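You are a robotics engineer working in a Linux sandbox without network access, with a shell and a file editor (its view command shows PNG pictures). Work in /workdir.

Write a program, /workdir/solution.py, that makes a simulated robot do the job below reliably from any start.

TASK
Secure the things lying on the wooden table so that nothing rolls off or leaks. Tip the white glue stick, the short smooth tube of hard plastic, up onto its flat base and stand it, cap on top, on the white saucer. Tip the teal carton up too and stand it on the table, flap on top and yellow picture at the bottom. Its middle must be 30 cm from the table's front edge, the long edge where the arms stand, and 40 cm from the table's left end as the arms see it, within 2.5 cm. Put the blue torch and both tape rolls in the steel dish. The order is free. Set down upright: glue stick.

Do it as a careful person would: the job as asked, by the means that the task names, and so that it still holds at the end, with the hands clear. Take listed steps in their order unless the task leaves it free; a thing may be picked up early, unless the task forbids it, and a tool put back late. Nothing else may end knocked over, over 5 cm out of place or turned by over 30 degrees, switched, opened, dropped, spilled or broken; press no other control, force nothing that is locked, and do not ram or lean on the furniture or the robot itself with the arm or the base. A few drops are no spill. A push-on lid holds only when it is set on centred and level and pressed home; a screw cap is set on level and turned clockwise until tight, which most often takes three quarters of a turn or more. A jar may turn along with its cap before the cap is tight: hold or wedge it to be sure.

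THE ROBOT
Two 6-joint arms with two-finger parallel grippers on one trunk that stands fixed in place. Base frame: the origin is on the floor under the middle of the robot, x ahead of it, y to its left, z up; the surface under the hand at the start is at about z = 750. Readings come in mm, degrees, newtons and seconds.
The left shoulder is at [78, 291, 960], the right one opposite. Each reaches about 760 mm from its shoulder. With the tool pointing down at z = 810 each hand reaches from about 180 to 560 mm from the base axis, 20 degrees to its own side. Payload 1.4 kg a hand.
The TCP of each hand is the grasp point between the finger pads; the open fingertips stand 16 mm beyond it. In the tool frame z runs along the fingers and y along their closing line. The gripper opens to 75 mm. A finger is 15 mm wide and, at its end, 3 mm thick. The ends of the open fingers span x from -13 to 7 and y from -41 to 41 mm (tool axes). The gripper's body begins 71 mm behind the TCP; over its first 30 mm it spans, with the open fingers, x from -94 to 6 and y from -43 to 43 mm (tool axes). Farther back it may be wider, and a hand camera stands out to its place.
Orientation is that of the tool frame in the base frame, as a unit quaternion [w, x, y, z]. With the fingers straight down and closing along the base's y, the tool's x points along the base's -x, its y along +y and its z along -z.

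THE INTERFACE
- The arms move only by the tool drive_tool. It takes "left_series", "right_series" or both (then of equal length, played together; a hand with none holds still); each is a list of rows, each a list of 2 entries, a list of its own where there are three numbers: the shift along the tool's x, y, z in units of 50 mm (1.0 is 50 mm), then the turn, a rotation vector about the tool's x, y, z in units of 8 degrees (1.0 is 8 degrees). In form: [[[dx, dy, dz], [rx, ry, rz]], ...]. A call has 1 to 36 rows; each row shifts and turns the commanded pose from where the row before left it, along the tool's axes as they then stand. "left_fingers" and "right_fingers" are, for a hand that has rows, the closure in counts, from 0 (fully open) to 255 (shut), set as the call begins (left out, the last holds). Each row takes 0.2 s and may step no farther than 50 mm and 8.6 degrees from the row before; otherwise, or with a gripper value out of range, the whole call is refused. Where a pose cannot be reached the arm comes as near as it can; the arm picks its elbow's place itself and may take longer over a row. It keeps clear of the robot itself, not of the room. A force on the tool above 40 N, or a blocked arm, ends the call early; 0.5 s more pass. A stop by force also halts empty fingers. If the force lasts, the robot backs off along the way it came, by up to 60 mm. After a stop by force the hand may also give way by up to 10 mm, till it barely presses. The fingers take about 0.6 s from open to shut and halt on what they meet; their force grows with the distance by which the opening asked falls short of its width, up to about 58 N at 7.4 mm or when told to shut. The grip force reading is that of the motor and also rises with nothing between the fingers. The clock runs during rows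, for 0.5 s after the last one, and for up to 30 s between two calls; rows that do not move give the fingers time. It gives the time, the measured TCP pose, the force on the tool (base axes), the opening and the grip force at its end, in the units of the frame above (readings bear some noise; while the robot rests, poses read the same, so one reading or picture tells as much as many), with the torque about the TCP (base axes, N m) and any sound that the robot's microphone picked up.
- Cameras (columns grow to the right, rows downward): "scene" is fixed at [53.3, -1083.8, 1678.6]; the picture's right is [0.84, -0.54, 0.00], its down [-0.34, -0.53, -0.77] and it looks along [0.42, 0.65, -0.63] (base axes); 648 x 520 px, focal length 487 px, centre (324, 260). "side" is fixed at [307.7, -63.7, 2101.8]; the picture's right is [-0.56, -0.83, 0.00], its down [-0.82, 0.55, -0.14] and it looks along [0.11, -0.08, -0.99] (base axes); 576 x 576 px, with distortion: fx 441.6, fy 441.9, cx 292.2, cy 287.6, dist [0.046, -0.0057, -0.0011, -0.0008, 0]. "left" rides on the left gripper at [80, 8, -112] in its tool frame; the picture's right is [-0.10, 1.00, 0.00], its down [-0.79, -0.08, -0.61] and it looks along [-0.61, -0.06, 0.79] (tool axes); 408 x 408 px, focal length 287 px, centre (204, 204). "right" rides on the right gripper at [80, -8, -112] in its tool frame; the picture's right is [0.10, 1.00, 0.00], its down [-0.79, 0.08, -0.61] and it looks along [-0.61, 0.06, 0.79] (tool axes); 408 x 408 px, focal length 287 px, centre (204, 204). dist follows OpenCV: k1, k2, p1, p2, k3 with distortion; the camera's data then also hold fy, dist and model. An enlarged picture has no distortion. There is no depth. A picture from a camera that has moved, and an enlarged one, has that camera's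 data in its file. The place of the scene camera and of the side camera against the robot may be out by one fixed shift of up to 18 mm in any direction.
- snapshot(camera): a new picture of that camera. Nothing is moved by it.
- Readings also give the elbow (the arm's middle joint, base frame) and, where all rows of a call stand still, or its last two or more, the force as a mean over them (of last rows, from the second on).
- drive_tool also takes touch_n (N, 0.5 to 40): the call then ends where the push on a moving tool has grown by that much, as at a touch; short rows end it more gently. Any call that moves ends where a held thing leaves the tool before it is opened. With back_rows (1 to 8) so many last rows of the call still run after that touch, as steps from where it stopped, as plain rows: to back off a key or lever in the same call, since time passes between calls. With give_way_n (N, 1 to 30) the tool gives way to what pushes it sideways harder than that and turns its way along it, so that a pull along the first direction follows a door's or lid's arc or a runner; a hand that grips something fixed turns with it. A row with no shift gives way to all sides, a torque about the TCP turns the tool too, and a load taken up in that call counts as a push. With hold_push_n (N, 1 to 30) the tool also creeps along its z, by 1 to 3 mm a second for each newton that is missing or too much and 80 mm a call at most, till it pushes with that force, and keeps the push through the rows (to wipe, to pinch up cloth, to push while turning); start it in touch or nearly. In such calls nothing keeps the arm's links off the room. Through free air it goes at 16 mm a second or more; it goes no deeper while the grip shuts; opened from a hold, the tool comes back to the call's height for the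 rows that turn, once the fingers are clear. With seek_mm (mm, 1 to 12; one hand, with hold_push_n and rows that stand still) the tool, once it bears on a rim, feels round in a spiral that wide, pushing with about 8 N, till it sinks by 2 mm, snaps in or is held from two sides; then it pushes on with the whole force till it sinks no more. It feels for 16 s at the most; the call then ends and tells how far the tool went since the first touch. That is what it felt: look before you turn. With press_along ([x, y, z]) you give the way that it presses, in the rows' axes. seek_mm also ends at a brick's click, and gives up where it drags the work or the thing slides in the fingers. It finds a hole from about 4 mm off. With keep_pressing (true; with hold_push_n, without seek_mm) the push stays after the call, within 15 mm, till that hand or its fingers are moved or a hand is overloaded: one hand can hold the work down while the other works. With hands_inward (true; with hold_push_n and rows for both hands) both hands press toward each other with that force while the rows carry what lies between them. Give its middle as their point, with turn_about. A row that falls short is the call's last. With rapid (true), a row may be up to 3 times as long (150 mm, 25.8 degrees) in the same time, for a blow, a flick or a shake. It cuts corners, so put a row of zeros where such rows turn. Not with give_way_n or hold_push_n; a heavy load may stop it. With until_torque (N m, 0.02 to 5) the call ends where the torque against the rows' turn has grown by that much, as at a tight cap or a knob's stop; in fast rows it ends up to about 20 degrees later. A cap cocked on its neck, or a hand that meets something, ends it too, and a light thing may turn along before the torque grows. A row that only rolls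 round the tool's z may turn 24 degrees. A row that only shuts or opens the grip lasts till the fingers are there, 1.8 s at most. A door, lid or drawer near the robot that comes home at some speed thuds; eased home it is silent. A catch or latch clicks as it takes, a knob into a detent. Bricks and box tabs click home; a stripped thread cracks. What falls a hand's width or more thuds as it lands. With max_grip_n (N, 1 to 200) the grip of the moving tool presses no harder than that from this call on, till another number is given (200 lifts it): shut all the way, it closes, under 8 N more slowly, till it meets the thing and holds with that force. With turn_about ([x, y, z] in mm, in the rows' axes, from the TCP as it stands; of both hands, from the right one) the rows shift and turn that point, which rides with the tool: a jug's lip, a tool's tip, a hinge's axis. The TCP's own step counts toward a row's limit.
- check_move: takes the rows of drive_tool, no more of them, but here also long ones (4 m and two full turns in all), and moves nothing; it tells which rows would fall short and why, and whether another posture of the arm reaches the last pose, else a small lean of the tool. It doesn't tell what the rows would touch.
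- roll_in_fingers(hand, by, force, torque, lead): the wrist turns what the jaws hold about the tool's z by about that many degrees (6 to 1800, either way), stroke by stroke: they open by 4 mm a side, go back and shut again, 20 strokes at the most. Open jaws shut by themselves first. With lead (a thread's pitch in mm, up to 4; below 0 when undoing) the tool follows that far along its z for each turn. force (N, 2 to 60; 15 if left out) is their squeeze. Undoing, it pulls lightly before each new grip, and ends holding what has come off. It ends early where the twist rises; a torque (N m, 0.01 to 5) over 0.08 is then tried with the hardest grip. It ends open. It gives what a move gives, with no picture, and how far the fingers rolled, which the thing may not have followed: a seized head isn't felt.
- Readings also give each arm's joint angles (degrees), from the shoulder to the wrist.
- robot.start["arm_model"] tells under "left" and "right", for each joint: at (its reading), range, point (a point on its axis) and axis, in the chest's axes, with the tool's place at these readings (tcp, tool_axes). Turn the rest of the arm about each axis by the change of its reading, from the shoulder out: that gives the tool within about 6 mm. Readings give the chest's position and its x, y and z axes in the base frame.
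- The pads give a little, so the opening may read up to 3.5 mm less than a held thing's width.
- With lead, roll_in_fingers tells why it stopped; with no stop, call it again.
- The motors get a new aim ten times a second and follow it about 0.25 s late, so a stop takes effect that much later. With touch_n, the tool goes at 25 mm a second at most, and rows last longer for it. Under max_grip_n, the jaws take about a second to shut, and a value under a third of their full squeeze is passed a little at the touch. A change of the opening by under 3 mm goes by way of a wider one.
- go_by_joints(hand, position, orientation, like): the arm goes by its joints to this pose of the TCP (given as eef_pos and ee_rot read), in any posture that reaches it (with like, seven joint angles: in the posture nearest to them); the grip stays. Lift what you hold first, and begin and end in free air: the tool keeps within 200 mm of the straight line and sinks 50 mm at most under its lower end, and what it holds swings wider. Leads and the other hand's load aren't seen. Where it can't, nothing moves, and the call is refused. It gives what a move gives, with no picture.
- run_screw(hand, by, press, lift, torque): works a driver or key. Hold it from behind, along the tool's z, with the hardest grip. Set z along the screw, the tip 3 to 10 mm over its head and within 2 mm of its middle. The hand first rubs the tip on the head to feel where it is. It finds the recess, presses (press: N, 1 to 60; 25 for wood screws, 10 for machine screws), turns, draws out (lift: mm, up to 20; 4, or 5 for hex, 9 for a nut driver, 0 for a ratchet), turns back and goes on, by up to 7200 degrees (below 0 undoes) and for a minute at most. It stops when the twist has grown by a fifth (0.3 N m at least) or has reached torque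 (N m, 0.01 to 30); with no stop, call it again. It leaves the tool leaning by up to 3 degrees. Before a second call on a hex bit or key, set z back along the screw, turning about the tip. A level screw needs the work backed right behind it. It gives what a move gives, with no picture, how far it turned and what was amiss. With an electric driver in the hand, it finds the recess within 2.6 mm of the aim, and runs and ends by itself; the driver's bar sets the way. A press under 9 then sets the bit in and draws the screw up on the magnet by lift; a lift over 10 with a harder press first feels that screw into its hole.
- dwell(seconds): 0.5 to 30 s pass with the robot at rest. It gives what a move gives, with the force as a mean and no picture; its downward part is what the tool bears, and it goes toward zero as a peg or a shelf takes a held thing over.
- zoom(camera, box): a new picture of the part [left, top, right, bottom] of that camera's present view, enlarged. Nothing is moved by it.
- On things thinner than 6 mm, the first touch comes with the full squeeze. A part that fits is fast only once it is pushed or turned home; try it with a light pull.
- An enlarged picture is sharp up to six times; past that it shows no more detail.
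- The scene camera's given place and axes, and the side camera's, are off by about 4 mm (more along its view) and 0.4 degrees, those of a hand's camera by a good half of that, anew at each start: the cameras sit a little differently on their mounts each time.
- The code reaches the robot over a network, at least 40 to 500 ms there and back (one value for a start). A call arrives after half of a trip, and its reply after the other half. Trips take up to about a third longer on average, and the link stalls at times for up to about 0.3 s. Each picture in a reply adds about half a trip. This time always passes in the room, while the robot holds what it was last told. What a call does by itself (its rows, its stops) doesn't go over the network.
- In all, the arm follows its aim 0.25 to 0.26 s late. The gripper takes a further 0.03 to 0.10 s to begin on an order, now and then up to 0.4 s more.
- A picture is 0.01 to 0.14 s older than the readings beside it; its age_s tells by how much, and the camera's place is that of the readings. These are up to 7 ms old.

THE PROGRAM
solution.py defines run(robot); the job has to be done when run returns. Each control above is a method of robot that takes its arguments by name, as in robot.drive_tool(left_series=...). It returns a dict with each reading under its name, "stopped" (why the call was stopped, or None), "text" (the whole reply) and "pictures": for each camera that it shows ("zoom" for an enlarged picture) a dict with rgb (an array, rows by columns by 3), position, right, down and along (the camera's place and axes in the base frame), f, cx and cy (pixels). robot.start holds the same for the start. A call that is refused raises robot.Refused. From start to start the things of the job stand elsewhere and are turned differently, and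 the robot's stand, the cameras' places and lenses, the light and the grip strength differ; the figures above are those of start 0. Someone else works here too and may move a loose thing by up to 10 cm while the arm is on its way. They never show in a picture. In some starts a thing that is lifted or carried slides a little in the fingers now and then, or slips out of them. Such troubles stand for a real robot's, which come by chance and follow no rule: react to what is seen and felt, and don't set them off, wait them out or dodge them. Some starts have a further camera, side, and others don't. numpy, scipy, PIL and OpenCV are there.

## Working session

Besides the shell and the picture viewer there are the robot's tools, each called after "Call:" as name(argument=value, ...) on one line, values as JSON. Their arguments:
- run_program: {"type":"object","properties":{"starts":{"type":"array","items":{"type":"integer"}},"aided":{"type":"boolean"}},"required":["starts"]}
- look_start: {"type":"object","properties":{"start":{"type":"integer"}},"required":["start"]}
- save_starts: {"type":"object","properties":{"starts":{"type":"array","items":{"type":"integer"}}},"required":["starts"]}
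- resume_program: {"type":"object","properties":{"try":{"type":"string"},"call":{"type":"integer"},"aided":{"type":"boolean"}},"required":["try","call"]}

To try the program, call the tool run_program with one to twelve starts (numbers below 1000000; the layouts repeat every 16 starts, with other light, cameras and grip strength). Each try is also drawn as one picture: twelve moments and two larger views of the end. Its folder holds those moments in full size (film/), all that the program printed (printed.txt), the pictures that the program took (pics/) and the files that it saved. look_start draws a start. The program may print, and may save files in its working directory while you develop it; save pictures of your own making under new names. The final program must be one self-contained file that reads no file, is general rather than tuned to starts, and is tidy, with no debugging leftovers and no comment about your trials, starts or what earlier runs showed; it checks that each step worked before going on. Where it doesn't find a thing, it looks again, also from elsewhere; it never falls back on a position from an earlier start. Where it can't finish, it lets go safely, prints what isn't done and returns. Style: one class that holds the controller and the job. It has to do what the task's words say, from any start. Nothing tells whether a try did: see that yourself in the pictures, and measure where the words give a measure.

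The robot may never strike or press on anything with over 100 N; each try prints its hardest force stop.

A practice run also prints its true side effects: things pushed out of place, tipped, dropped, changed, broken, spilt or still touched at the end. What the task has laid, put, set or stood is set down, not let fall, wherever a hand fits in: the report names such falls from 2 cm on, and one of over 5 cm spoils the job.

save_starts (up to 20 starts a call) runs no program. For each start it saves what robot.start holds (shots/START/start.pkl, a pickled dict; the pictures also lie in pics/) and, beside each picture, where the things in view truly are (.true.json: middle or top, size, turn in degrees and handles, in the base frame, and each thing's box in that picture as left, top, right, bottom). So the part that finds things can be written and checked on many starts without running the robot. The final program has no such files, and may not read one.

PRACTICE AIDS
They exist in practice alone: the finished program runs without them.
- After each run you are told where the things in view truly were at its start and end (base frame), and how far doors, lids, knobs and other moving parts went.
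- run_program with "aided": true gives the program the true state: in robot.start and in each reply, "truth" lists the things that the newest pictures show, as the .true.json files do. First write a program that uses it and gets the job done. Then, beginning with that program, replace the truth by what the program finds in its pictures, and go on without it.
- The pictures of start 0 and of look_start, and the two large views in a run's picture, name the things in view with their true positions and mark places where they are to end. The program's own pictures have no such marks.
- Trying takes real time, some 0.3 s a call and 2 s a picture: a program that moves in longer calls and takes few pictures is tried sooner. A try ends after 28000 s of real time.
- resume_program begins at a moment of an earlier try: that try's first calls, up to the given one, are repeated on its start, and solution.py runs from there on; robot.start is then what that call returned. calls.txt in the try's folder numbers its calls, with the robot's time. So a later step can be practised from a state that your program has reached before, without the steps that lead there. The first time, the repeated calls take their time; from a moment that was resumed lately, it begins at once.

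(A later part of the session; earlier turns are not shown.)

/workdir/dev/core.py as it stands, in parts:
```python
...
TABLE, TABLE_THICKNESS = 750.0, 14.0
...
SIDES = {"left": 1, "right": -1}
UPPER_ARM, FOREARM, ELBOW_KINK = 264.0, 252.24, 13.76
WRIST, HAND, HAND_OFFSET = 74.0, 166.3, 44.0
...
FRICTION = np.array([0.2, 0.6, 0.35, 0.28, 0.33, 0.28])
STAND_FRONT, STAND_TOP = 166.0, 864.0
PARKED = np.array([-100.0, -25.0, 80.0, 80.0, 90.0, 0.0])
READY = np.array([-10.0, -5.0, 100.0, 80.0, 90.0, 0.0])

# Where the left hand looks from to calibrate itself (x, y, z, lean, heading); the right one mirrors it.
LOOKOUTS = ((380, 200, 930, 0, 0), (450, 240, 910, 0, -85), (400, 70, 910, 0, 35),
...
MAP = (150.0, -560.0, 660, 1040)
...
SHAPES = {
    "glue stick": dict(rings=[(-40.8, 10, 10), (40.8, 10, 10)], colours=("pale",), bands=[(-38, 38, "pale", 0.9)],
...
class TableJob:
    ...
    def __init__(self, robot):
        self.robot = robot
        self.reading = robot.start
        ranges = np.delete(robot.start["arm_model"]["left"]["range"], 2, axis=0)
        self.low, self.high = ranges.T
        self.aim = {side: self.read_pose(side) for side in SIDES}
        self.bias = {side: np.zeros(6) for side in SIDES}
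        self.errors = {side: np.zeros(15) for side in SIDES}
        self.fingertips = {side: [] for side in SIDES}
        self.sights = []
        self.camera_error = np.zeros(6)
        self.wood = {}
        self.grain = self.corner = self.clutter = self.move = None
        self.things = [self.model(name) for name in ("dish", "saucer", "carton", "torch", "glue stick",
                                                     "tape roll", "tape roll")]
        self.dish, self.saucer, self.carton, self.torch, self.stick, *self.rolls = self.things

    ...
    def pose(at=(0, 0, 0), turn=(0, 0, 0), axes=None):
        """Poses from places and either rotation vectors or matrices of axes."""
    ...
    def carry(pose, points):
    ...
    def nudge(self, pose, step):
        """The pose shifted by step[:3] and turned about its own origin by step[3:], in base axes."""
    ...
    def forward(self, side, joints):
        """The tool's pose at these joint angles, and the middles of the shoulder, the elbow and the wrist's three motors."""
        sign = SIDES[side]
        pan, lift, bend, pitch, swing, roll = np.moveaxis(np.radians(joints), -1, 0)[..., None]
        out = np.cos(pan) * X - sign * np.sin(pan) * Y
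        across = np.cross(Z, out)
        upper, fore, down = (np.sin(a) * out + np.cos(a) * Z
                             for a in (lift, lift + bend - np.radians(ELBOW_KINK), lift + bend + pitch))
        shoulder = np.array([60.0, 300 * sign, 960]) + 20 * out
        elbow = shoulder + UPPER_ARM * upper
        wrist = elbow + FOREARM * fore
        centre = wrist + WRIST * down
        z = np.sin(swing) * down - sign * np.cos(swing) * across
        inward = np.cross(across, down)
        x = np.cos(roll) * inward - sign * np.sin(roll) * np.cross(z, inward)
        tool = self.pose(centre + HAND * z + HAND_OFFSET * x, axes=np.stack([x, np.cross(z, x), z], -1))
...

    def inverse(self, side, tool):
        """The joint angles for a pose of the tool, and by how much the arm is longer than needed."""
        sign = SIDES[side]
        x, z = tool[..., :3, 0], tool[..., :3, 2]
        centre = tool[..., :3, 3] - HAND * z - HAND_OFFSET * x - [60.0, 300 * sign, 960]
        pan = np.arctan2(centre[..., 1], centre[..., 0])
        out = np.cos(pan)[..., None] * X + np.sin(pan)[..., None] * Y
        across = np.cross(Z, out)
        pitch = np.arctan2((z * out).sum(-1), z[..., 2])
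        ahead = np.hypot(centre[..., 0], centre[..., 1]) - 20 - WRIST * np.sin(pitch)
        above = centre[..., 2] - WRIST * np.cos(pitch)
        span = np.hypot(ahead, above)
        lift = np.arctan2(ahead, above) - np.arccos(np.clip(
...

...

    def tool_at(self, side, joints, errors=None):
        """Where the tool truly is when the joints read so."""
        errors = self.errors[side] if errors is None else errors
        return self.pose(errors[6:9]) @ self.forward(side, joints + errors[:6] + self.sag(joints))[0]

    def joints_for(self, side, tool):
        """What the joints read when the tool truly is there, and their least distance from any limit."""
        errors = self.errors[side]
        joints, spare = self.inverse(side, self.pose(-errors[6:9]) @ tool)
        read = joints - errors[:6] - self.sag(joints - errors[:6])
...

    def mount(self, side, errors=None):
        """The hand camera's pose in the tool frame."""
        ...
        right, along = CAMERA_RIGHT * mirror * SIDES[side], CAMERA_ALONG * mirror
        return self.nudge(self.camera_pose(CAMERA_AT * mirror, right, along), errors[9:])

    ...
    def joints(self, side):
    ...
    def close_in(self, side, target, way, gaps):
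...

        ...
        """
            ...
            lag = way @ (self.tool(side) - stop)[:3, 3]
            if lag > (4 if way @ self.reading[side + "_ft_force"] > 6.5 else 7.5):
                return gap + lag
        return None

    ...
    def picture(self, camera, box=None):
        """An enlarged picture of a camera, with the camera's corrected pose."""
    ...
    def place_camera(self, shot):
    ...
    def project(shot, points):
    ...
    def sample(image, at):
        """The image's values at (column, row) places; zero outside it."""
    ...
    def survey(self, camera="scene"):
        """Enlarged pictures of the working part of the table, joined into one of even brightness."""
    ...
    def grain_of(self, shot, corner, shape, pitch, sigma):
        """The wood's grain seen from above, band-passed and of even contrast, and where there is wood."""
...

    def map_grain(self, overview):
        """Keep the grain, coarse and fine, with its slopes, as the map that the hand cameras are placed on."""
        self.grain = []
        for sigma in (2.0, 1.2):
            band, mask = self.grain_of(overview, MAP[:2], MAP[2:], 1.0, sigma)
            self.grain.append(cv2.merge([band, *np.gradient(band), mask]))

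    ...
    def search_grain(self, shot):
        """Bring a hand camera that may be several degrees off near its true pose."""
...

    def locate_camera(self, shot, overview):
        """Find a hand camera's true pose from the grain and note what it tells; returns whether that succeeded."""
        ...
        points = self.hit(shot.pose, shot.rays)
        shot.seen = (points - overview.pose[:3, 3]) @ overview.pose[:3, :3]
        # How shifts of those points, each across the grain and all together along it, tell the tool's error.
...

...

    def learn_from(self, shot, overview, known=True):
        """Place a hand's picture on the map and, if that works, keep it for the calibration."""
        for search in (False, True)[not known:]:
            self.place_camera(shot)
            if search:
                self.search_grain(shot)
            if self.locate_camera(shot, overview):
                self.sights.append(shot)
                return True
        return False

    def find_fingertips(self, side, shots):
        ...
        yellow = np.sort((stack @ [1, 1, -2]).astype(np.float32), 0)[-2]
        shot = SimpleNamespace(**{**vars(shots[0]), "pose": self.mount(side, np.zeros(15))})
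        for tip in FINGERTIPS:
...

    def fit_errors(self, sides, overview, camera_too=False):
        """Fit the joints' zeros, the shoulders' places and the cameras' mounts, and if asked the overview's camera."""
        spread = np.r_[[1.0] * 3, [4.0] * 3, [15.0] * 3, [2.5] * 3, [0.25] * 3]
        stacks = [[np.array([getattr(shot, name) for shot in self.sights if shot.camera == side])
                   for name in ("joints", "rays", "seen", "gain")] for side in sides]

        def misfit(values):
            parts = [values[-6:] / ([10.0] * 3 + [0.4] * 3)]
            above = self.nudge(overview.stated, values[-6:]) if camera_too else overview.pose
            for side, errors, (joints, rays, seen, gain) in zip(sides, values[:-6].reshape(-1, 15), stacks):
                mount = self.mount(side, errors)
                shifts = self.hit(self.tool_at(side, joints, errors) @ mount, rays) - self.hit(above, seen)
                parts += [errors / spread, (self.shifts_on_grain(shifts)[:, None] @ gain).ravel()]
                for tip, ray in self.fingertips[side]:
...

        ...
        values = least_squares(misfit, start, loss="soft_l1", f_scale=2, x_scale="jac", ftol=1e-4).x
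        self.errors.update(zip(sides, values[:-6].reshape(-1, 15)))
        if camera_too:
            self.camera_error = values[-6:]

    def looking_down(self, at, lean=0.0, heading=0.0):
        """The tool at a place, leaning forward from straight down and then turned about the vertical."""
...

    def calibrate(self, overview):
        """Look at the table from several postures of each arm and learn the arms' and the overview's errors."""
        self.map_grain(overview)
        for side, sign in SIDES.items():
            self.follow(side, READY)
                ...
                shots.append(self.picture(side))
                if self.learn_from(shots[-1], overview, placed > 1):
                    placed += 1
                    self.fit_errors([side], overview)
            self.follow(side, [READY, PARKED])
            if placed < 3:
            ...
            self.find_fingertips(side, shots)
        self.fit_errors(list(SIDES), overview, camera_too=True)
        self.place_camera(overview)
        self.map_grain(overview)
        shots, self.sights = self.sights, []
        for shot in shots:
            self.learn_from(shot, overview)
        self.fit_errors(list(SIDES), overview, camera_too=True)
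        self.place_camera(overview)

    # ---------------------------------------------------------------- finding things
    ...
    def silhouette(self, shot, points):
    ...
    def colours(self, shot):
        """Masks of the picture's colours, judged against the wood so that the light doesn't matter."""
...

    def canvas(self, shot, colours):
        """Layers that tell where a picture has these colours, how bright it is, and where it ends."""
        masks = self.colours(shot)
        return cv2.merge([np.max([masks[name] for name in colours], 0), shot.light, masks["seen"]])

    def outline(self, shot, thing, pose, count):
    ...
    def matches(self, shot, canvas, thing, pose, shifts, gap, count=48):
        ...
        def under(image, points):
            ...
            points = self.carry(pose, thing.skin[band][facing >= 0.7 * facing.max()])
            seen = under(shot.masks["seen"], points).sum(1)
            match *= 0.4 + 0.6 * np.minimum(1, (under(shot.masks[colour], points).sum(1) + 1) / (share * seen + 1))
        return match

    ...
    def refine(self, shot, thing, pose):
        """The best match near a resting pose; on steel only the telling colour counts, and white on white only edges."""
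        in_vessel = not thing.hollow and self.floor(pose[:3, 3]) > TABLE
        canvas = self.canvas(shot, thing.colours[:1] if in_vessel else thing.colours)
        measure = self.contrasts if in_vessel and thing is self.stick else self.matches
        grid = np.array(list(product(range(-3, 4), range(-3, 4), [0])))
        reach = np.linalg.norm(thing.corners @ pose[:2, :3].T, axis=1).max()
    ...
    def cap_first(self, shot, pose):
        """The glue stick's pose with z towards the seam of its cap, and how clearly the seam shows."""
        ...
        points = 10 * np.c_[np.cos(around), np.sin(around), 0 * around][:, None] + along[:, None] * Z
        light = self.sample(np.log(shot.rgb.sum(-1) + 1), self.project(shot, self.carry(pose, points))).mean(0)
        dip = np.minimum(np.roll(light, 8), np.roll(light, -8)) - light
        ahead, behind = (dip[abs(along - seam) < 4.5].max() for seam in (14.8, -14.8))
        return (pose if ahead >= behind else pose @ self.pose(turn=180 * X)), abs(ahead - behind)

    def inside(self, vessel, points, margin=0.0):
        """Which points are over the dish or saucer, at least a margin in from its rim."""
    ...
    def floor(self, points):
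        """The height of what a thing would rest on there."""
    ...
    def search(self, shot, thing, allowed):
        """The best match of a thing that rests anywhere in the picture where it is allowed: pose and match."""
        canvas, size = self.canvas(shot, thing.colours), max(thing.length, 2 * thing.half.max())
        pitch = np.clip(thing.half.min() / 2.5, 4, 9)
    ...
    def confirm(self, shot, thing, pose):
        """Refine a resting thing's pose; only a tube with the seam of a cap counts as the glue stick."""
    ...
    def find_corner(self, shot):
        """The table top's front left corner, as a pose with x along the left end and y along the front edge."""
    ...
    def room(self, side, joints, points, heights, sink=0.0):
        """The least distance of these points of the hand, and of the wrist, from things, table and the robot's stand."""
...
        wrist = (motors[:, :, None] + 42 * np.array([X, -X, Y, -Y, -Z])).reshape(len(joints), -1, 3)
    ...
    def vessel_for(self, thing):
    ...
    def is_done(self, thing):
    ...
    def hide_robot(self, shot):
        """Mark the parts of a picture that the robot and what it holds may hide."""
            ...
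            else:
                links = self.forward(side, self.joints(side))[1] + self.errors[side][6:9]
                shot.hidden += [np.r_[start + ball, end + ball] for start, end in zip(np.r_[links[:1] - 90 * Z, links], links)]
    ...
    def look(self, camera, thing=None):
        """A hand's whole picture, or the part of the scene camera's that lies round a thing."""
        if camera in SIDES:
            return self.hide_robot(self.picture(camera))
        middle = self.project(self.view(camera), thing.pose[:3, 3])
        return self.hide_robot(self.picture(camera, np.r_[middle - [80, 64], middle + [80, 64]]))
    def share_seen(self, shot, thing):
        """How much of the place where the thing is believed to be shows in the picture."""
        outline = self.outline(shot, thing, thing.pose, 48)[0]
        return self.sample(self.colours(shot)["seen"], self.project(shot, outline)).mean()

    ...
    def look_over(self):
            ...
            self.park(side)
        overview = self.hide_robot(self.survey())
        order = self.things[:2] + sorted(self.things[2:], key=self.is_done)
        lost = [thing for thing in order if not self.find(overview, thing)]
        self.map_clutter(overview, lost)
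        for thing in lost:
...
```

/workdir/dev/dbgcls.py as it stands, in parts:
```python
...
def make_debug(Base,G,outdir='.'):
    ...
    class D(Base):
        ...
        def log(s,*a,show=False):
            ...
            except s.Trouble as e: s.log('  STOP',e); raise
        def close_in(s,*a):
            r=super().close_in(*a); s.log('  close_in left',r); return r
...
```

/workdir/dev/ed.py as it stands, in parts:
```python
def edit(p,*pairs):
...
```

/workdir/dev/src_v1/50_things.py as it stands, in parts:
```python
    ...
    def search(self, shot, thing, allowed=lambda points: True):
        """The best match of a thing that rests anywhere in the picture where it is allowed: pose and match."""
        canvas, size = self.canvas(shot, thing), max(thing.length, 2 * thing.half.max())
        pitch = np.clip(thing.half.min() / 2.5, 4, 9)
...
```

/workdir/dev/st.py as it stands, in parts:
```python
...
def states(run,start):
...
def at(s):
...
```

View /workdir/pics/t.png

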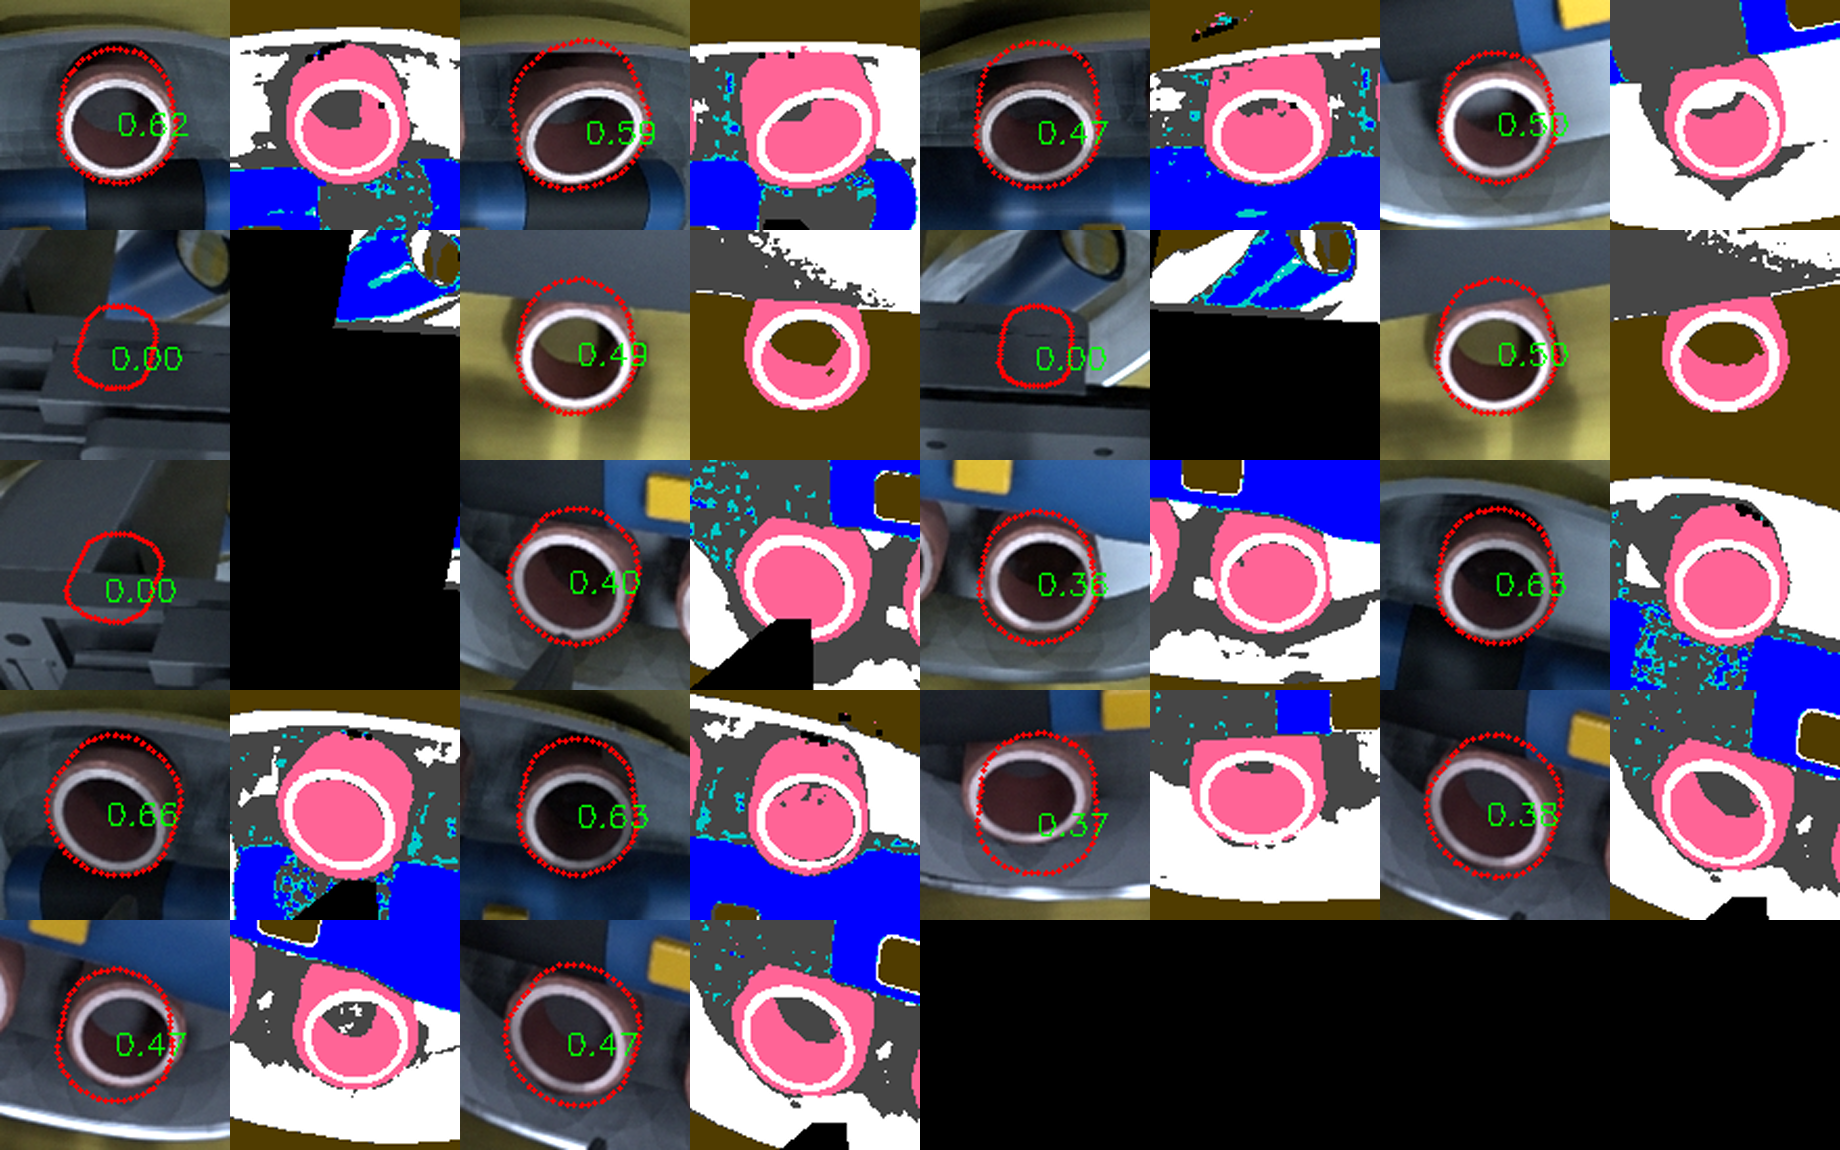

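```bash
cd /workdir/dev; python3 - <<'E'
from ed import edit
edit('00_head.py',
 ('''STAND_FRONT, STAND_TOP = 166.0, 864.0
''','''STAND_FRONT, STAND_TOP = 166.0, 864.0
'''),
 ('''# Where the left hand looks from''','''# An arm's errors are the zeros of its joints, and a shift and a turn each of its shoulder and of its camera.
USUAL_ERRORS = np.array([0, 0.75, 0, 0, 0, 0] + [0, 0, 0, 0, -1.1, 0] + [0] * 6)
ERRORS_SPREAD = np.array([1, 1, 1, 4, 4, 4] + [15, 15, 15, 0.3, 0.4, 0.1] + [2.5] * 3 + [0.25] * 3)

# Where the left hand looks from'''),
 ('colours=("pale",), bands=[(-38, 38, "pale", 0.9)]','colours=("pale", "grey"), bands=[(-38, 38, "pale", 0.8)]'))
edit('10_geo.py',
 ("{side: np.zeros(15) for side in SIDES}","{side: USUAL_ERRORS for side in SIDES}"),
 ("self.grain = self.corner","self.overview = self.grain = self.corner"),
 ('''    def tool_at(self, side, joints, errors=None):''','''    def base(self, side, errors):
        """The shift and turn that take the arm from where it is built to be to where it is."""
        shoulder = SHOULDER * [1, SIDES[side], 1]
        return self.pose(shoulder + errors[6:9], errors[9:12]) @ self.pose(-shoulder)

    def tool_at(self, side, joints, errors=None):'''),
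 ("return self.pose(errors[6:9]) @ self.forward","return self.base(side, errors) @ self.forward"),
 ("self.pose(-errors[6:9]) @ tool","np.linalg.inv(self.base(side, errors)) @ tool"),
 ("errors[9:])","errors[12:])"),
 ("np.array([60.0, 300 * sign, 960]) + 20 * out","SHOULDER * [1, sign, 1] + 20 * out"),
 ("- [60.0, 300 * sign, 960]","- SHOULDER * [1, sign, 1]"),
 ('''    def joints_for(self, side, tool):''','''    def links(self, side, joints):
        """Where the shoulder, the elbow and the wrist's three motors truly are when the joints read so."""
        errors = self.errors[side]
        return self.carry(self.base(side, errors), self.forward(side, joints + errors[:6])[1])

    def joints_for(self, side, tool):'''))
edit('00_head.py',("UPPER_ARM, FOREARM,","SHOULDER = np.array([60.0, 300.0, 960.0])\nUPPER_ARM, FOREARM,"))
edit('60_plan.py',("motors = self.forward(side, joints + self.errors[side][:6])[1][:, 2:] + self.errors[side][6:9]","motors = self.links(side, joints)[:, 2:]"))
edit('70_job.py',("self.forward(side, self.joints(side))[1] + self.errors[side][6:9]","self.links(side, self.joints(side))"),
 ('''        """A hand's whole picture, or the part of the scene camera's that lies round a thing."""
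        if camera in SIDES:
            return self.hide_robot(self.picture(camera))
''','''        """A hand's whole picture, which also refines its arm's calibration, or the scene camera's round a thing."""
        if camera in SIDES:
            shot = self.picture(camera)
            self.learn_from(SimpleNamespace(**vars(shot)))
            self.place_camera(shot)
            return self.hide_robot(shot)
'''),
 ('''        overview = self.hide_robot(self.survey())
        self.calibrate(overview)
        self.find_corner(overview)
''','''        self.overview = self.hide_robot(self.survey())
        self.calibrate()
        self.find_corner(self.overview)
'''),
 ('''        return self.sample(self.colours(shot)["seen"], self.project(shot, outline)).mean()''',
  '''        return self.sample(self.canvas(shot, thing, thing.pose), self.project(shot, outline))[:, 2].mean()'''),
)
edit('40_calib.py',
 ('def map_grain(self, overview):','def map_grain(self):'),
 ('self.grain_of(overview, MAP','self.grain_of(self.overview, MAP'),
 ('def locate_camera(self, shot, overview):','def locate_camera(self, shot):'),
 ('(points - overview.pose[:3, 3]) @ overview.pose[:3, :3]','(points - self.overview.pose[:3, 3]) @ self.overview.pose[:3, :3]'),
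 ('''    def learn_from(self, shot, overview, known=True):
        """Place a hand's picture on the map and, if that works, keep it for the calibration."""
        for search in (False, True)[not known:]:
            self.place_camera(shot)
            if search:
                self.search_grain(shot)
            if self.locate_camera(shot, overview):
                self.sights.append(shot)
                return True
        return False
''','''    def learn_from(self, shot, search=False):
        """Place a hand's picture on the map and, if that works, add it to the calibration of its arm."""
        self.place_camera(shot)
        if search:
            self.search_grain(shot)
        if not self.locate_camera(shot):
            return False
        self.sights.append(shot)
        self.fit_errors([shot.camera])
        return True
'''),
 ('self.mount(side, np.zeros(15))','self.mount(side, USUAL_ERRORS)'),
 ('def fit_errors(self, sides, overview, camera_too=False):','def fit_errors(self, sides, camera_too=False):'),
 ('''        spread = np.r_[[1.0] * 3, [4.0] * 3, [15.0] * 3, [2.5] * 3, [0.25] * 3]
''',''),
 ('self.nudge(overview.stated, values[-6:]) if camera_too else overview.pose','self.nudge(self.overview.stated, values[-6:]) if camera_too else self.overview.pose'),
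 ('zip(sides, values[:-6].reshape(-1, 15), stacks)','zip(sides, np.split(values[:-6], len(sides)), stacks)'),
 ('[errors / spread,','[(errors - USUAL_ERRORS) / ERRORS_SPREAD,'),
 ('zip(sides, values[:-6].reshape(-1, 15)))','zip(sides, np.split(values[:-6], len(sides))))'),
 ('''            self.camera_error = values[-6:]
''','''            self.camera_error = values[-6:]
            self.place_camera(self.overview)
'''),
 ('def calibrate(self, overview):','def calibrate(self):'),
 ('''        self.map_grain(overview)
        for side, sign''','''        self.map_grain()
        for side, sign'''),
 ('''                if self.learn_from(shots[-1], overview, placed > 1):
                    placed += 1
                    self.fit_errors([side], overview)
''','''                placed += placed > 1 and self.learn_from(shots[-1]) or self.learn_from(shots[-1], search=True)
'''),
 ('''        self.fit_errors(list(SIDES), overview, camera_too=True)
        self.place_camera(overview)
        self.map_grain(overview)
        shots, self.sights = self.sights, []
        for shot in shots:
            self.learn_from(shot, overview)
        self.fit_errors(list(SIDES), overview, camera_too=True)
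        self.place_camera(overview)
''','''        self.fit_errors(list(SIDES), camera_too=True)
        self.map_grain()
        for shot in self.sights:
            self.place_camera(shot)
        self.sights = list(filter(self.locate_camera, self.sights))
        self.fit_errors(list(SIDES), camera_too=True)
'''))
edit('20_motion.py',
 ('''            if lag > (4 if way @ self.reading[side + "_ft_force"] > 6.5 else 7.5):
''','''            # Friction lags the hand too, so the farther from the pose, the clearer the sign has to be.
            if lag > (4 if way @ self.reading[side + "_ft_force"] > 6.5 else np.interp(gap + lag, (2, 8), (4, 7.5))):
'''))
edit('50_things.py',
 ('''    def canvas(self, shot, colours):
        """Layers that tell where a picture has these colours, how bright it is, and where it ends."""
        masks = self.colours(shot)
        return cv2.merge([np.max([masks[name] for name in colours], 0), shot.light, masks["seen"]])
''','''    def canvas(self, shot, thing, pose=None):
        """Layers that tell where a picture has the thing's colours, how bright it is, and where the thing can show."""
        masks = self.colours(shot)
        fill, seen = np.max([masks[name] for name in thing.colours], 0), masks["seen"].copy()
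        if pose is not None:
            eye = shot.pose[:3, 3]
            for other in self.things:
                if other is thing or other.pose is None or other.hollow:
                    continue
                if np.linalg.norm((other.pose[:3, 3] - eye)[:2]) < np.linalg.norm((pose[:3, 3] - eye)[:2]) - 15:
                    seen[self.silhouette(shot, self.carry(other.pose, other.corners)) > 0] = 0
            if not thing.hollow and self.inside(self.dish, pose[:3, 3], 8):
                # The steel mirrors all but the telling colour, and the dish's wall hides the rest.
                fill = cv2.morphologyEx(masks[thing.colours[0]], cv2.MORPH_CLOSE, np.ones((9, 9)))
                seen *= self.silhouette(shot, self.carry(self.dish.pose, self.dish.corners * [0.92, 0.9, 1]))
        return cv2.merge([fill, shot.light, seen])
'''),
 ('''            seen = under(shot.masks["seen"], points).sum(1)
            match *= 0.4 + 0.6 * np.minimum(1, (under(shot.masks[colour], points).sum(1) + 1) / (share * seen + 1))
''','''            seen = under(canvas, points)[..., 2]
            found = (under(shot.masks[colour], points) * seen).sum(1)
            match *= 0.4 + 0.6 * np.minimum(1, (found + 1) / (share * seen.sum(1) + 1))
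'''),
 ('''        """The best match near a resting pose; on steel only the telling colour counts, and white on white only edges."""
        in_vessel = not thing.hollow and self.floor(pose[:3, 3]) > TABLE
        canvas = self.canvas(shot, thing.colours[:1] if in_vessel else thing.colours)
        measure = self.contrasts if in_vessel and thing is self.stick else self.matches
''','''        """The best match near a resting pose; white on white is told by its edges alone."""
        canvas = self.canvas(shot, thing, pose)
        measure = self.contrasts if thing is self.stick and self.floor(pose[:3, 3]) > TABLE else self.matches
'''),
 ('self.canvas(shot, thing.colours), max','self.canvas(shot, thing), max'),
 ('''self.project(shot, self.carry(pose, points))).mean(0)
        dip = np.minimum(np.roll(light, 8), np.roll(light, -8)) - light
''','''self.project(shot, self.carry(pose, points)))
        # The seam runs all round, unlike the print.
        dip = np.percentile(np.minimum(np.roll(light, 8, 1), np.roll(light, -8, 1)) - light, 25, axis=0)
'''),
)
edit('/workdir/dev/dbgcls.py',("""        def close_in(s,*a):""","""        def learn_from(s,shot,search=False):
            a=s.tool_at(shot.camera,shot.joints); r=super().learn_from(shot,search)
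            if s.corner is not None: s.log('  learn',shot.camera,r,(s.tool_at(shot.camera,shot.joints)-a)[:3,3],'left',(shot.pose@np.linalg.inv(s.mount(shot.camera))-s.tool_at(shot.camera,shot.joints))[:3,3])
            return r
        def close_in(s,*a):"""))
E
cat src/*.py > core.py; cat > t33.py <<'E'
from st import *
np.set_printoptions(precision=0)
run=int(sys.argv[1])
for s in map(int,sys.argv[2:]):
    R={}
    for n,v in states(run,s).items():
        j,sh=at(v)
        for t in j.things:
            if t.pose is None or (v['tag']!='overview' and t.name!=v['tag']): continue
            if v['tag']=='overview' and j.vessel_for(t) is j.dish and j.is_done(t): continue
            if j.share_seen(sh,t)<0.3 and t in j.rolls: continue
            if t is j.stick and t.pose[2,2]<-.9: t.pose=t.pose@j.pose(turn=180*X)
            p,m=j.confirm(sh,t,t.pose); d=np.linalg.norm((p-t.pose)[:3,3]); x=f'{m:.2f}'[1:]+(f'({d:.0f})' if d>3 else '')
            if t is j.stick: x+=f's{j.cap_first(sh,p)[1]:.2f}'.replace('s0','s')+('FLIP' if p[:3,2]@t.pose[:3,2]<0 else '')+'^'*int(p[2,2]>.9)
            R.setdefault((t.name,'ov' if v['tag']=='overview' else 'h'),[]).append(x)
    for k in sorted(R): print(s,*k,*R[k][-9:])
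E
python3 t33.py 10 16 17 18 19
```

```text
16 carton h .74(6) .69(8)
16 carton ov .81 .81 .82 .81 .67 .67 .68
16 dish h .93 .58(4) .98 .95(3) .98 .98
16 dish ov .92 .89 .91 .90 .91 .90 .91
16 glue stick h .98(8)s.26 .98s.27 .90s.11 .78(12)s.35^
16 glue stick ov .96(5)s.25 .96s.23 .94(5)s.23 .95s.23 .91s.27 .80s.23^
16 saucer h .88 .93(5)
16 saucer ov .00 .00 .00 .00 .90 .91 .78
16 tape roll h .82 .99 .95(6) .96 .96 .00(3) .96 .00(3)
16 tape roll ov .79 .00 .79 .00 .00
16 torch h .84(14) .60 .64 .78
16 torch ov .82
17 carton h .74(4) .57(11)
17 carton ov .95 .62 .62 .61 .62 .63 .61 .62 .63
17 dish h .96 .55(17) .89 .90 .84 .82(7)
17 dish ov .88 .89 .89 .88 .88 .88 .90 .88 .88
17 glue stick h .83(4)s.15 .99(5)s.21 .96s.23 .98(5)s.22 .98s.19 .98(5)s.21 .96s.19 .86(4)s.29 .73(10)s.15^
17 glue stick ov .98s.20 .98s.19 .95s.39 .97s.35 .95s.30 .98s.28 .96s.46 .96s.29 .28s.01^
17 saucer h .95
17 saucer ov .00 .95 .95 .95 .95 .95 .95 .95 .87
17 tape roll h .49(3) .49(3) .50 .50 .81(3) .93(6) .96(8) .93 .96(8)
17 tape roll ov .92 .80 .92 .80 .80 .81 .80
17 torch h .75 .75(14) .71(12) .74
17 torch ov .68
18 carton h .64 .00
18 carton ov .75 .78 .73 .69 .66 .66 .65
18 dish h .93 .54(13) .97(4) .94(3) .92 .94
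18 dish ov .95 .91 .90 .91 .91 .89 .91
18 glue stick h .00s.34 .95(4)s.33 .90(6)s.15 .67(11)s.12^
18 glue stick ov .00s.37 .99s.39 .99s.39 .99s.38 .99s.38 .99s.40 .49(4)s.02^
18 saucer h .95
18 saucer ov .00 .00 .00 .00 .00 .00 .00
18 tape roll h .97(7) .92(7) .99(3) .93 .00(5) .95 .00(5)
18 tape roll ov .90 .93 .91 .92 .92
18 torch h .84(12) .66(12) .67(13) .80
18 torch ov .94
19 carton h .57(4) .58(11)
19 carton ov .67 .65 .65 .64 .71 .70
19 dish h .90 .71(12) .84 .95(6) .86 .91(4)
19 dish ov .81 .82 .83 .83 .83 .84
19 glue stick h .98s.08 .62(8)s.02^
19 glue stick ov .99s.34 .96s.34 .99s.35 .99s.36 .97s.33 .58s.02^
19 saucer h .73
19 saucer ov .00 .00 .00 .00 .00 .00
19 tape roll h .90 .94(6) .90(5) .95(17) .92(9) .95 .92(9)
19 tape roll ov .91 .88 .93 .88 .89
19 torch h .82(4) .66(11) .64(12) .71
19 torch ov .90
```

```bash
cd /workdir/dev; ls; wc -l src/*.py; cat build.sh; cat ed.py
```

```text
__pycache__
a.txt
b.txt
build.sh
cal_10_16.pkl
cal_10_17.pkl
cal_10_18.pkl
cal_10_19.pkl
collect_body.py
core.py
core10.py
dbg.py
dbgcls.py
dump.py
ed.py
exp1.py
exp2.py
exp3.py
feas.py
kin.py
m.py
mont.py
pnp.py
rec.py
sights37.pkl
sights5.pkl
src
src_v1
st.py
t1.py
t10.py
t11.py
t12.py
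t13.py
t14.py
t15.py
t16.py
t17.py
t18.py
t19.py
t2.py
t20.py
t21.py
t22.py
t23.py
t24.py
t25.py
t26.py
t27.py
t28.py
t3.py
t30.py
t31.py
t32.py
t33.py
t4.py
t5.py
t6.py
t7.py
t8.py
t9.py
truepose.py
viz.py
   78 src/00_head.py
  151 src/10_geo.py
  111 src/20_motion.py
   97 src/30_pictures.py
  187 src/40_calib.py
  240 src/50_things.py
  211 src/60_plan.py
  264 src/70_job.py
 1339 total
#!/bin/bash
# usage: build.sh [experiment file]; without one, the plain solution
cd /workdir/dev; cat src/*.py > core.py
if [ -n "$1" ]; then (cat core.py; echo; echo "import sys; sys.path.insert(0,'/workdir/dev')"; cat $1) > ../solution.py; else cp core.py ../solution.py; fi
def edit(p,*pairs):
    p='/workdir/dev/src/'+p if '/' not in p else p
    s=open(p).read()
    for a,b in pairs:
        assert s.count(a)==1,(s.count(a),a)
        s=s.replace(a,b)
    open(p,'w').write(s)
```

```bash
cd /workdir/dev; ls src; cat src/00*.py src/10*.py
```

```text
00_head.py
10_geo.py
20_motion.py
30_pictures.py
40_calib.py
50_things.py
60_plan.py
70_job.py
"""Stand up the glue stick and the carton, and put the torch and the tape rolls in the dish.

The arms and the scene camera are first calibrated against each other on the grain of the table.
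Then each thing is found by its outline, moved along a planned route, and looked at again.
Lengths are in mm and angles in degrees.  A pose is a 4 x 4 matrix in the base frame.
"""
from contextlib import suppress
from itertools import product
from types import SimpleNamespace

import cv2
import numpy as np
from scipy.optimize import least_squares
from scipy.spatial.transform import Rotation

X, Y, Z = np.eye(3)
TABLE, TABLE_THICKNESS = 750.0, 14.0
CARTON_FROM_FRONT, CARTON_FROM_LEFT = 300.0, 400.0

# The arms: link lengths, each hand camera's place and axes in the tool frame, and the joints' friction.
SIDES = {"left": 1, "right": -1}
SHOULDER = np.array([60.0, 300.0, 960.0])
UPPER_ARM, FOREARM, ELBOW_KINK = 264.0, 252.24, 13.76
WRIST, HAND, HAND_OFFSET = 74.0, 166.3, 44.0
CAMERA_AT, CAMERA_RIGHT, CAMERA_ALONG = (79.6, 7.7, -111.3), (-0.0974, 0.9952, 0.0), (-0.6091, -0.0596, 0.7909)
FINGERTIPS = np.array([[6.3, -39, 16], [6.3, 39, 16]])
OPENING = 75.0
FRICTION = np.array([0.2, 0.6, 0.35, 0.28, 0.33, 0.28])
STAND_FRONT, STAND_TOP = 166.0, 864.0
PARKED = np.array([-100.0, -25.0, 80.0, 80.0, 90.0, 0.0])
READY = np.array([-10.0, -5.0, 100.0, 80.0, 90.0, 0.0])

# An arm's errors are the zeros of its joints, and a shift and a turn each of its shoulder and of its camera.
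USUAL_ERRORS = np.array([0, 0.75, 0, 0, 0, 0] + [0, 0, 0, 0, -1.1, 0] + [0] * 6)
ERRORS_SPREAD = np.array([1, 1, 1, 4, 4, 4] + [15, 15, 15, 0.3, 0.4, 0.1] + [2.5] * 3 + [0.25] * 3)

# Where the left hand looks from to calibrate itself (x, y, z, lean, heading); the right one mirrors it.
LOOKOUTS = ((380, 200, 930, 0, 0), (450, 240, 910, 0, -85), (400, 70, 910, 0, 35),
            (510, 60, 920, 28, -45), (500, 130, 910, 18, 55), (370, 150, 900, -12, -25))

# The part of the table's plane that is mapped: least x, least y, depth, width.
MAP = (150.0, -560.0, 660, 1040)

# The gaps that are told apart between the hand and a thing, how high a thing is lifted, and the most moves to try.
GAPS, LIFT, MOST_MOVES = (1, 4, 8, 14), 52.0, 22

# The least match with a picture for a thing to count as seen, and as surely seen.
SEEN, SURE = 0.5, 0.72

# The things, each with its z along its axis, towards the cap, flap or head.
#   rings: z and the two half widths of the outer shape; power: 2 for a round section, more for a square one
#   hollow: half widths and height over the table, from the rim in to the floor
#   colours: what its outline is filled with, the telling one first; bands: from z, to z, colour, least share
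#   rests: turn about z, tilt of z from the vertical and height of the middle, for each way it can rest
#   repeat: the turn about z after which it is gripped the same; grips: where along z
#   lowest: the fingertips' least height over what it rests on; squeeze: in N; least: the match that a new find needs
SHAPES = {
    "glue stick": dict(rings=[(-40.8, 10, 10), (40.8, 10, 10)], colours=("pale", "grey"), bands=[(-38, 38, "pale", 0.8)],
                       rests=[(0, 90, 10), (0, 0, 40.8)], repeat=15, grips=(6, -2), lowest=2, squeeze=20,
                       least=0.77),
    "carton": dict(rings=[(-71, 29, 21), (71, 29, 21)], power=60, colours=("teal", "grey"),
                   bands=[(20, 68, "teal", 0.7), (-40, -15, "teal", 0.5), (-70, -48, "unteal", 0.3),
                          (71.01, 72, "teal", 0.4), (-72, -71.01, "unteal", 0.7)],
                   rests=[(90, 90, 21), (0, 90, 29), (0, 0, 71), (0, 180, 71)], repeat=90, grips=(0, 14, 30),
                   lowest=5, squeeze=25),
    "torch": dict(rings=[(-65, 14, 14), (20, 15, 15), (35, 18, 18), (65, 18, 18)], colours=("blue", "teal", "dark"),
                  bands=[(15, 60, "blue", 0.6), (-48, -18, "dark", 0.7)],
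                  rests=[(0, 88, 17)], repeat=90, grips=(-19, -26), lowest=7, squeeze=30),
    "tape roll": dict(rings=[(-12.5, 16.5, 16.5), (-10, 17.7, 17.7), (10, 17.7, 17.7), (12.5, 16.5, 16.5)], colours=("pink", "pale"),
                      bands=[(-11, 11, "pink", 0.85), (12.6, 13, "grey", 0.7), (-13, -12.6, "grey", 0.7)],
                      rests=[(0, 0, 12.5), (0, 90, 18)], repeat=15, grips=(0,), lowest=8, squeeze=15, least=0.6),
    "dish": dict(rings=[(35, 92, 54.5), (38, 91, 53.5)], power=2.3, colours=("grey", "blue", "pink"),
                 bands=[(38.01, 39, "unwood", 0.9)], rests=[(0, 0, 0)],
                 hollow=[(92, 54.5, 39), (85, 49.5, 38), (73, 44.5, 4)]),
    "saucer": dict(rings=[(15.5, 60, 60), (17.5, 60, 60)], colours=("pale",), bands=[(17.51, 18, "pale", 0.9)],
                   rests=[(0, 0, 0)], hollow=[(60, 60, 18), (44, 44, 14), (34, 34, 5)]),
}


class TableJob:
    """The controller of both arms and the job that they do."""

    class Trouble(Exception):
        """A step didn't work."""

    class Thing:
        """One of the things of the job: its shape, where it was last seen, and what has been tried with it."""

        def __init__(self, name, power=2, hollow=None, least=SEEN, **shape):
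            vars(self).update(shape, name=name, power=power, hollow=hollow, least=least)
            self.pose = self.lost_at = None
            self.failures, self.stopovers, self.hunts = [], 0, 0

    def __init__(self, robot):
        self.robot = robot
        self.reading = robot.start
        ranges = np.delete(robot.start["arm_model"]["left"]["range"], 2, axis=0)
        self.low, self.high = ranges.T
        self.aim = {side: self.read_pose(side) for side in SIDES}
        self.bias = {side: np.zeros(6) for side in SIDES}
        self.errors = {side: USUAL_ERRORS for side in SIDES}
        self.fingertips = {side: [] for side in SIDES}
        self.sights = []
        self.camera_error = np.zeros(6)
        self.wood = {}
        self.overview = self.grain = self.corner = self.clutter = self.move = None
        self.things = [self.model(name) for name in ("dish", "saucer", "carton", "torch", "glue stick",
                                                     "tape roll", "tape roll")]
        self.dish, self.saucer, self.carton, self.torch, self.stick, *self.rolls = self.things

    # ---------------------------------------------------------------- geometry

    @staticmethod
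    def pose(at=(0, 0, 0), turn=(0, 0, 0), axes=None):
        """Poses from places and either rotation vectors or matrices of axes."""
        if axes is None:
            turn = np.radians(turn)
            axes = Rotation.from_rotvec(turn.reshape(-1, 3)).as_matrix().reshape(turn.shape + (3,))
        at = np.asarray(at, float)
        out = np.zeros(np.broadcast_shapes(at.shape[:-1], axes.shape[:-2]) + (4, 4))
        out[..., :3, :3], out[..., :3, 3], out[..., 3, 3] = axes, at, 1
        return out

    @staticmethod
    def carry(pose, points):
        return points @ np.swapaxes(pose[..., :3, :3], -1, -2) + pose[..., None, :3, 3]

    @staticmethod
    def turn_of(pose):
        return np.degrees(Rotation.from_matrix(pose[..., :3, :3]).as_rotvec())

    def nudge(self, pose, step):
        """The pose shifted by step[:3] and turned about its own origin by step[3:], in base axes."""
        return self.pose(pose[:3, 3] + step[..., :3], axes=self.pose(turn=step[..., 3:])[..., :3, :3] @ pose[:3, :3])

    # ---------------------------------------------------------------- the arms' model

    def forward(self, side, joints):
        """The tool's pose at these joint angles, and the middles of the shoulder, the elbow and the wrist's three motors."""
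        sign = SIDES[side]
        pan, lift, bend, pitch, swing, roll = np.moveaxis(np.radians(joints), -1, 0)[..., None]
        out = np.cos(pan) * X - sign * np.sin(pan) * Y
        across = np.cross(Z, out)
        upper, fore, down = (np.sin(a) * out + np.cos(a) * Z
                             for a in (lift, lift + bend - np.radians(ELBOW_KINK), lift + bend + pitch))
        shoulder = SHOULDER * [1, sign, 1] + 20 * out
        elbow = shoulder + UPPER_ARM * upper
        wrist = elbow + FOREARM * fore
        centre = wrist + WRIST * down
        z = np.sin(swing) * down - sign * np.cos(swing) * across
        inward = np.cross(across, down)
        x = np.cos(roll) * inward - sign * np.sin(roll) * np.cross(z, inward)
        tool = self.pose(centre + HAND * z + HAND_OFFSET * x, axes=np.stack([x, np.cross(z, x), z], -1))
        return tool, np.stack([shoulder, elbow, wrist, centre, centre - 65 * inward], -2)

    def inverse(self, side, tool):
        """The joint angles for a pose of the tool, and by how much the arm is longer than needed."""
        sign = SIDES[side]
        x, z = tool[..., :3, 0], tool[..., :3, 2]
        centre = tool[..., :3, 3] - HAND * z - HAND_OFFSET * x - SHOULDER * [1, sign, 1]
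        pan = np.arctan2(centre[..., 1], centre[..., 0])
        out = np.cos(pan)[..., None] * X + np.sin(pan)[..., None] * Y
        across = np.cross(Z, out)
        pitch = np.arctan2((z * out).sum(-1), z[..., 2])
        ahead = np.hypot(centre[..., 0], centre[..., 1]) - 20 - WRIST * np.sin(pitch)
        above = centre[..., 2] - WRIST * np.cos(pitch)
        span = np.hypot(ahead, above)
        lift = np.arctan2(ahead, above) - np.arccos(np.clip(
            (UPPER_ARM ** 2 + span ** 2 - FOREARM ** 2) / (2 * UPPER_ARM * span), -1, 1))
        bend = np.radians(ELBOW_KINK) + np.arccos(np.clip(
            (span ** 2 - UPPER_ARM ** 2 - FOREARM ** 2) / (2 * UPPER_ARM * FOREARM), -1, 1))
        inward = np.cos(pitch)[..., None] * out - np.sin(pitch)[..., None] * Z
        swing = np.arccos(np.clip(-sign * (z * across).sum(-1), -1, 1))
        roll = -sign * np.arctan2((x * np.cross(z, inward)).sum(-1), (x * inward).sum(-1))
        pitch = (pitch - lift - bend + np.pi) % (2 * np.pi) - np.pi
        joints = np.degrees(np.stack([-sign * pan, lift, bend, pitch, swing, roll], -1))
        return joints, UPPER_ARM + FOREARM - span

    @staticmethod
    def sag(joints):
        """How far the wrist's joints give under the hand's weight."""
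        slope, swing = np.radians(joints[..., 1:4].sum(-1, keepdims=True)), np.radians(joints[..., 4:5])
        return ((0.77 + 0.39 * np.sin(swing)) * np.sin(slope) * np.eye(6)[3]
                - 0.39 * np.cos(swing) * np.cos(slope) * np.eye(6)[4])

    def base(self, side, errors):
        """The shift and turn that take the arm from where it is built to be to where it is."""
        shoulder = SHOULDER * [1, SIDES[side], 1]
        return self.pose(shoulder + errors[6:9], errors[9:12]) @ self.pose(-shoulder)

    def tool_at(self, side, joints, errors=None):
        """Where the tool truly is when the joints read so."""
        errors = self.errors[side] if errors is None else errors
        return self.base(side, errors) @ self.forward(side, joints + errors[:6] + self.sag(joints))[0]

    def links(self, side, joints):
        """Where the shoulder, the elbow and the wrist's three motors truly are when the joints read so."""
        errors = self.errors[side]
        return self.carry(self.base(side, errors), self.forward(side, joints + errors[:6])[1])

    def joints_for(self, side, tool):
        """What the joints read when the tool truly is there, and their least distance from any limit."""
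        errors = self.errors[side]
        joints, spare = self.inverse(side, np.linalg.inv(self.base(side, errors)) @ tool)
        read = joints - errors[:6] - self.sag(joints - errors[:6])
        room = np.minimum(np.minimum(joints, read) - self.low, self.high - np.maximum(joints, read)).min(-1)
        return read, np.minimum(room, spare / 2)

    def mount(self, side, errors=None):
        """The hand camera's pose in the tool frame."""
        errors = self.errors[side] if errors is None else errors
        mirror = np.array([1, SIDES[side], 1])
        right, along = CAMERA_RIGHT * mirror * SIDES[side], CAMERA_ALONG * mirror
        return self.nudge(self.camera_pose(CAMERA_AT * mirror, right, along), errors[12:])

    def camera_pose(self, position, right, along):
        u, _, v = np.linalg.svd(np.stack([right, np.cross(along, right), along], 1))
        return self.pose(position, axes=u @ v)

    def read_pose(self, side):
        axes = Rotation.from_quat(np.roll(self.reading[side + "_ee_rot"], -1)).as_matrix()
        return self.pose(self.reading[side + "_eef_pos"], axes=axes)

    def joints(self, side):
        return self.inverse(side, self.read_pose(side))[0]

    def tool(self, side):
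        return self.tool_at(side, self.joints(side))
```

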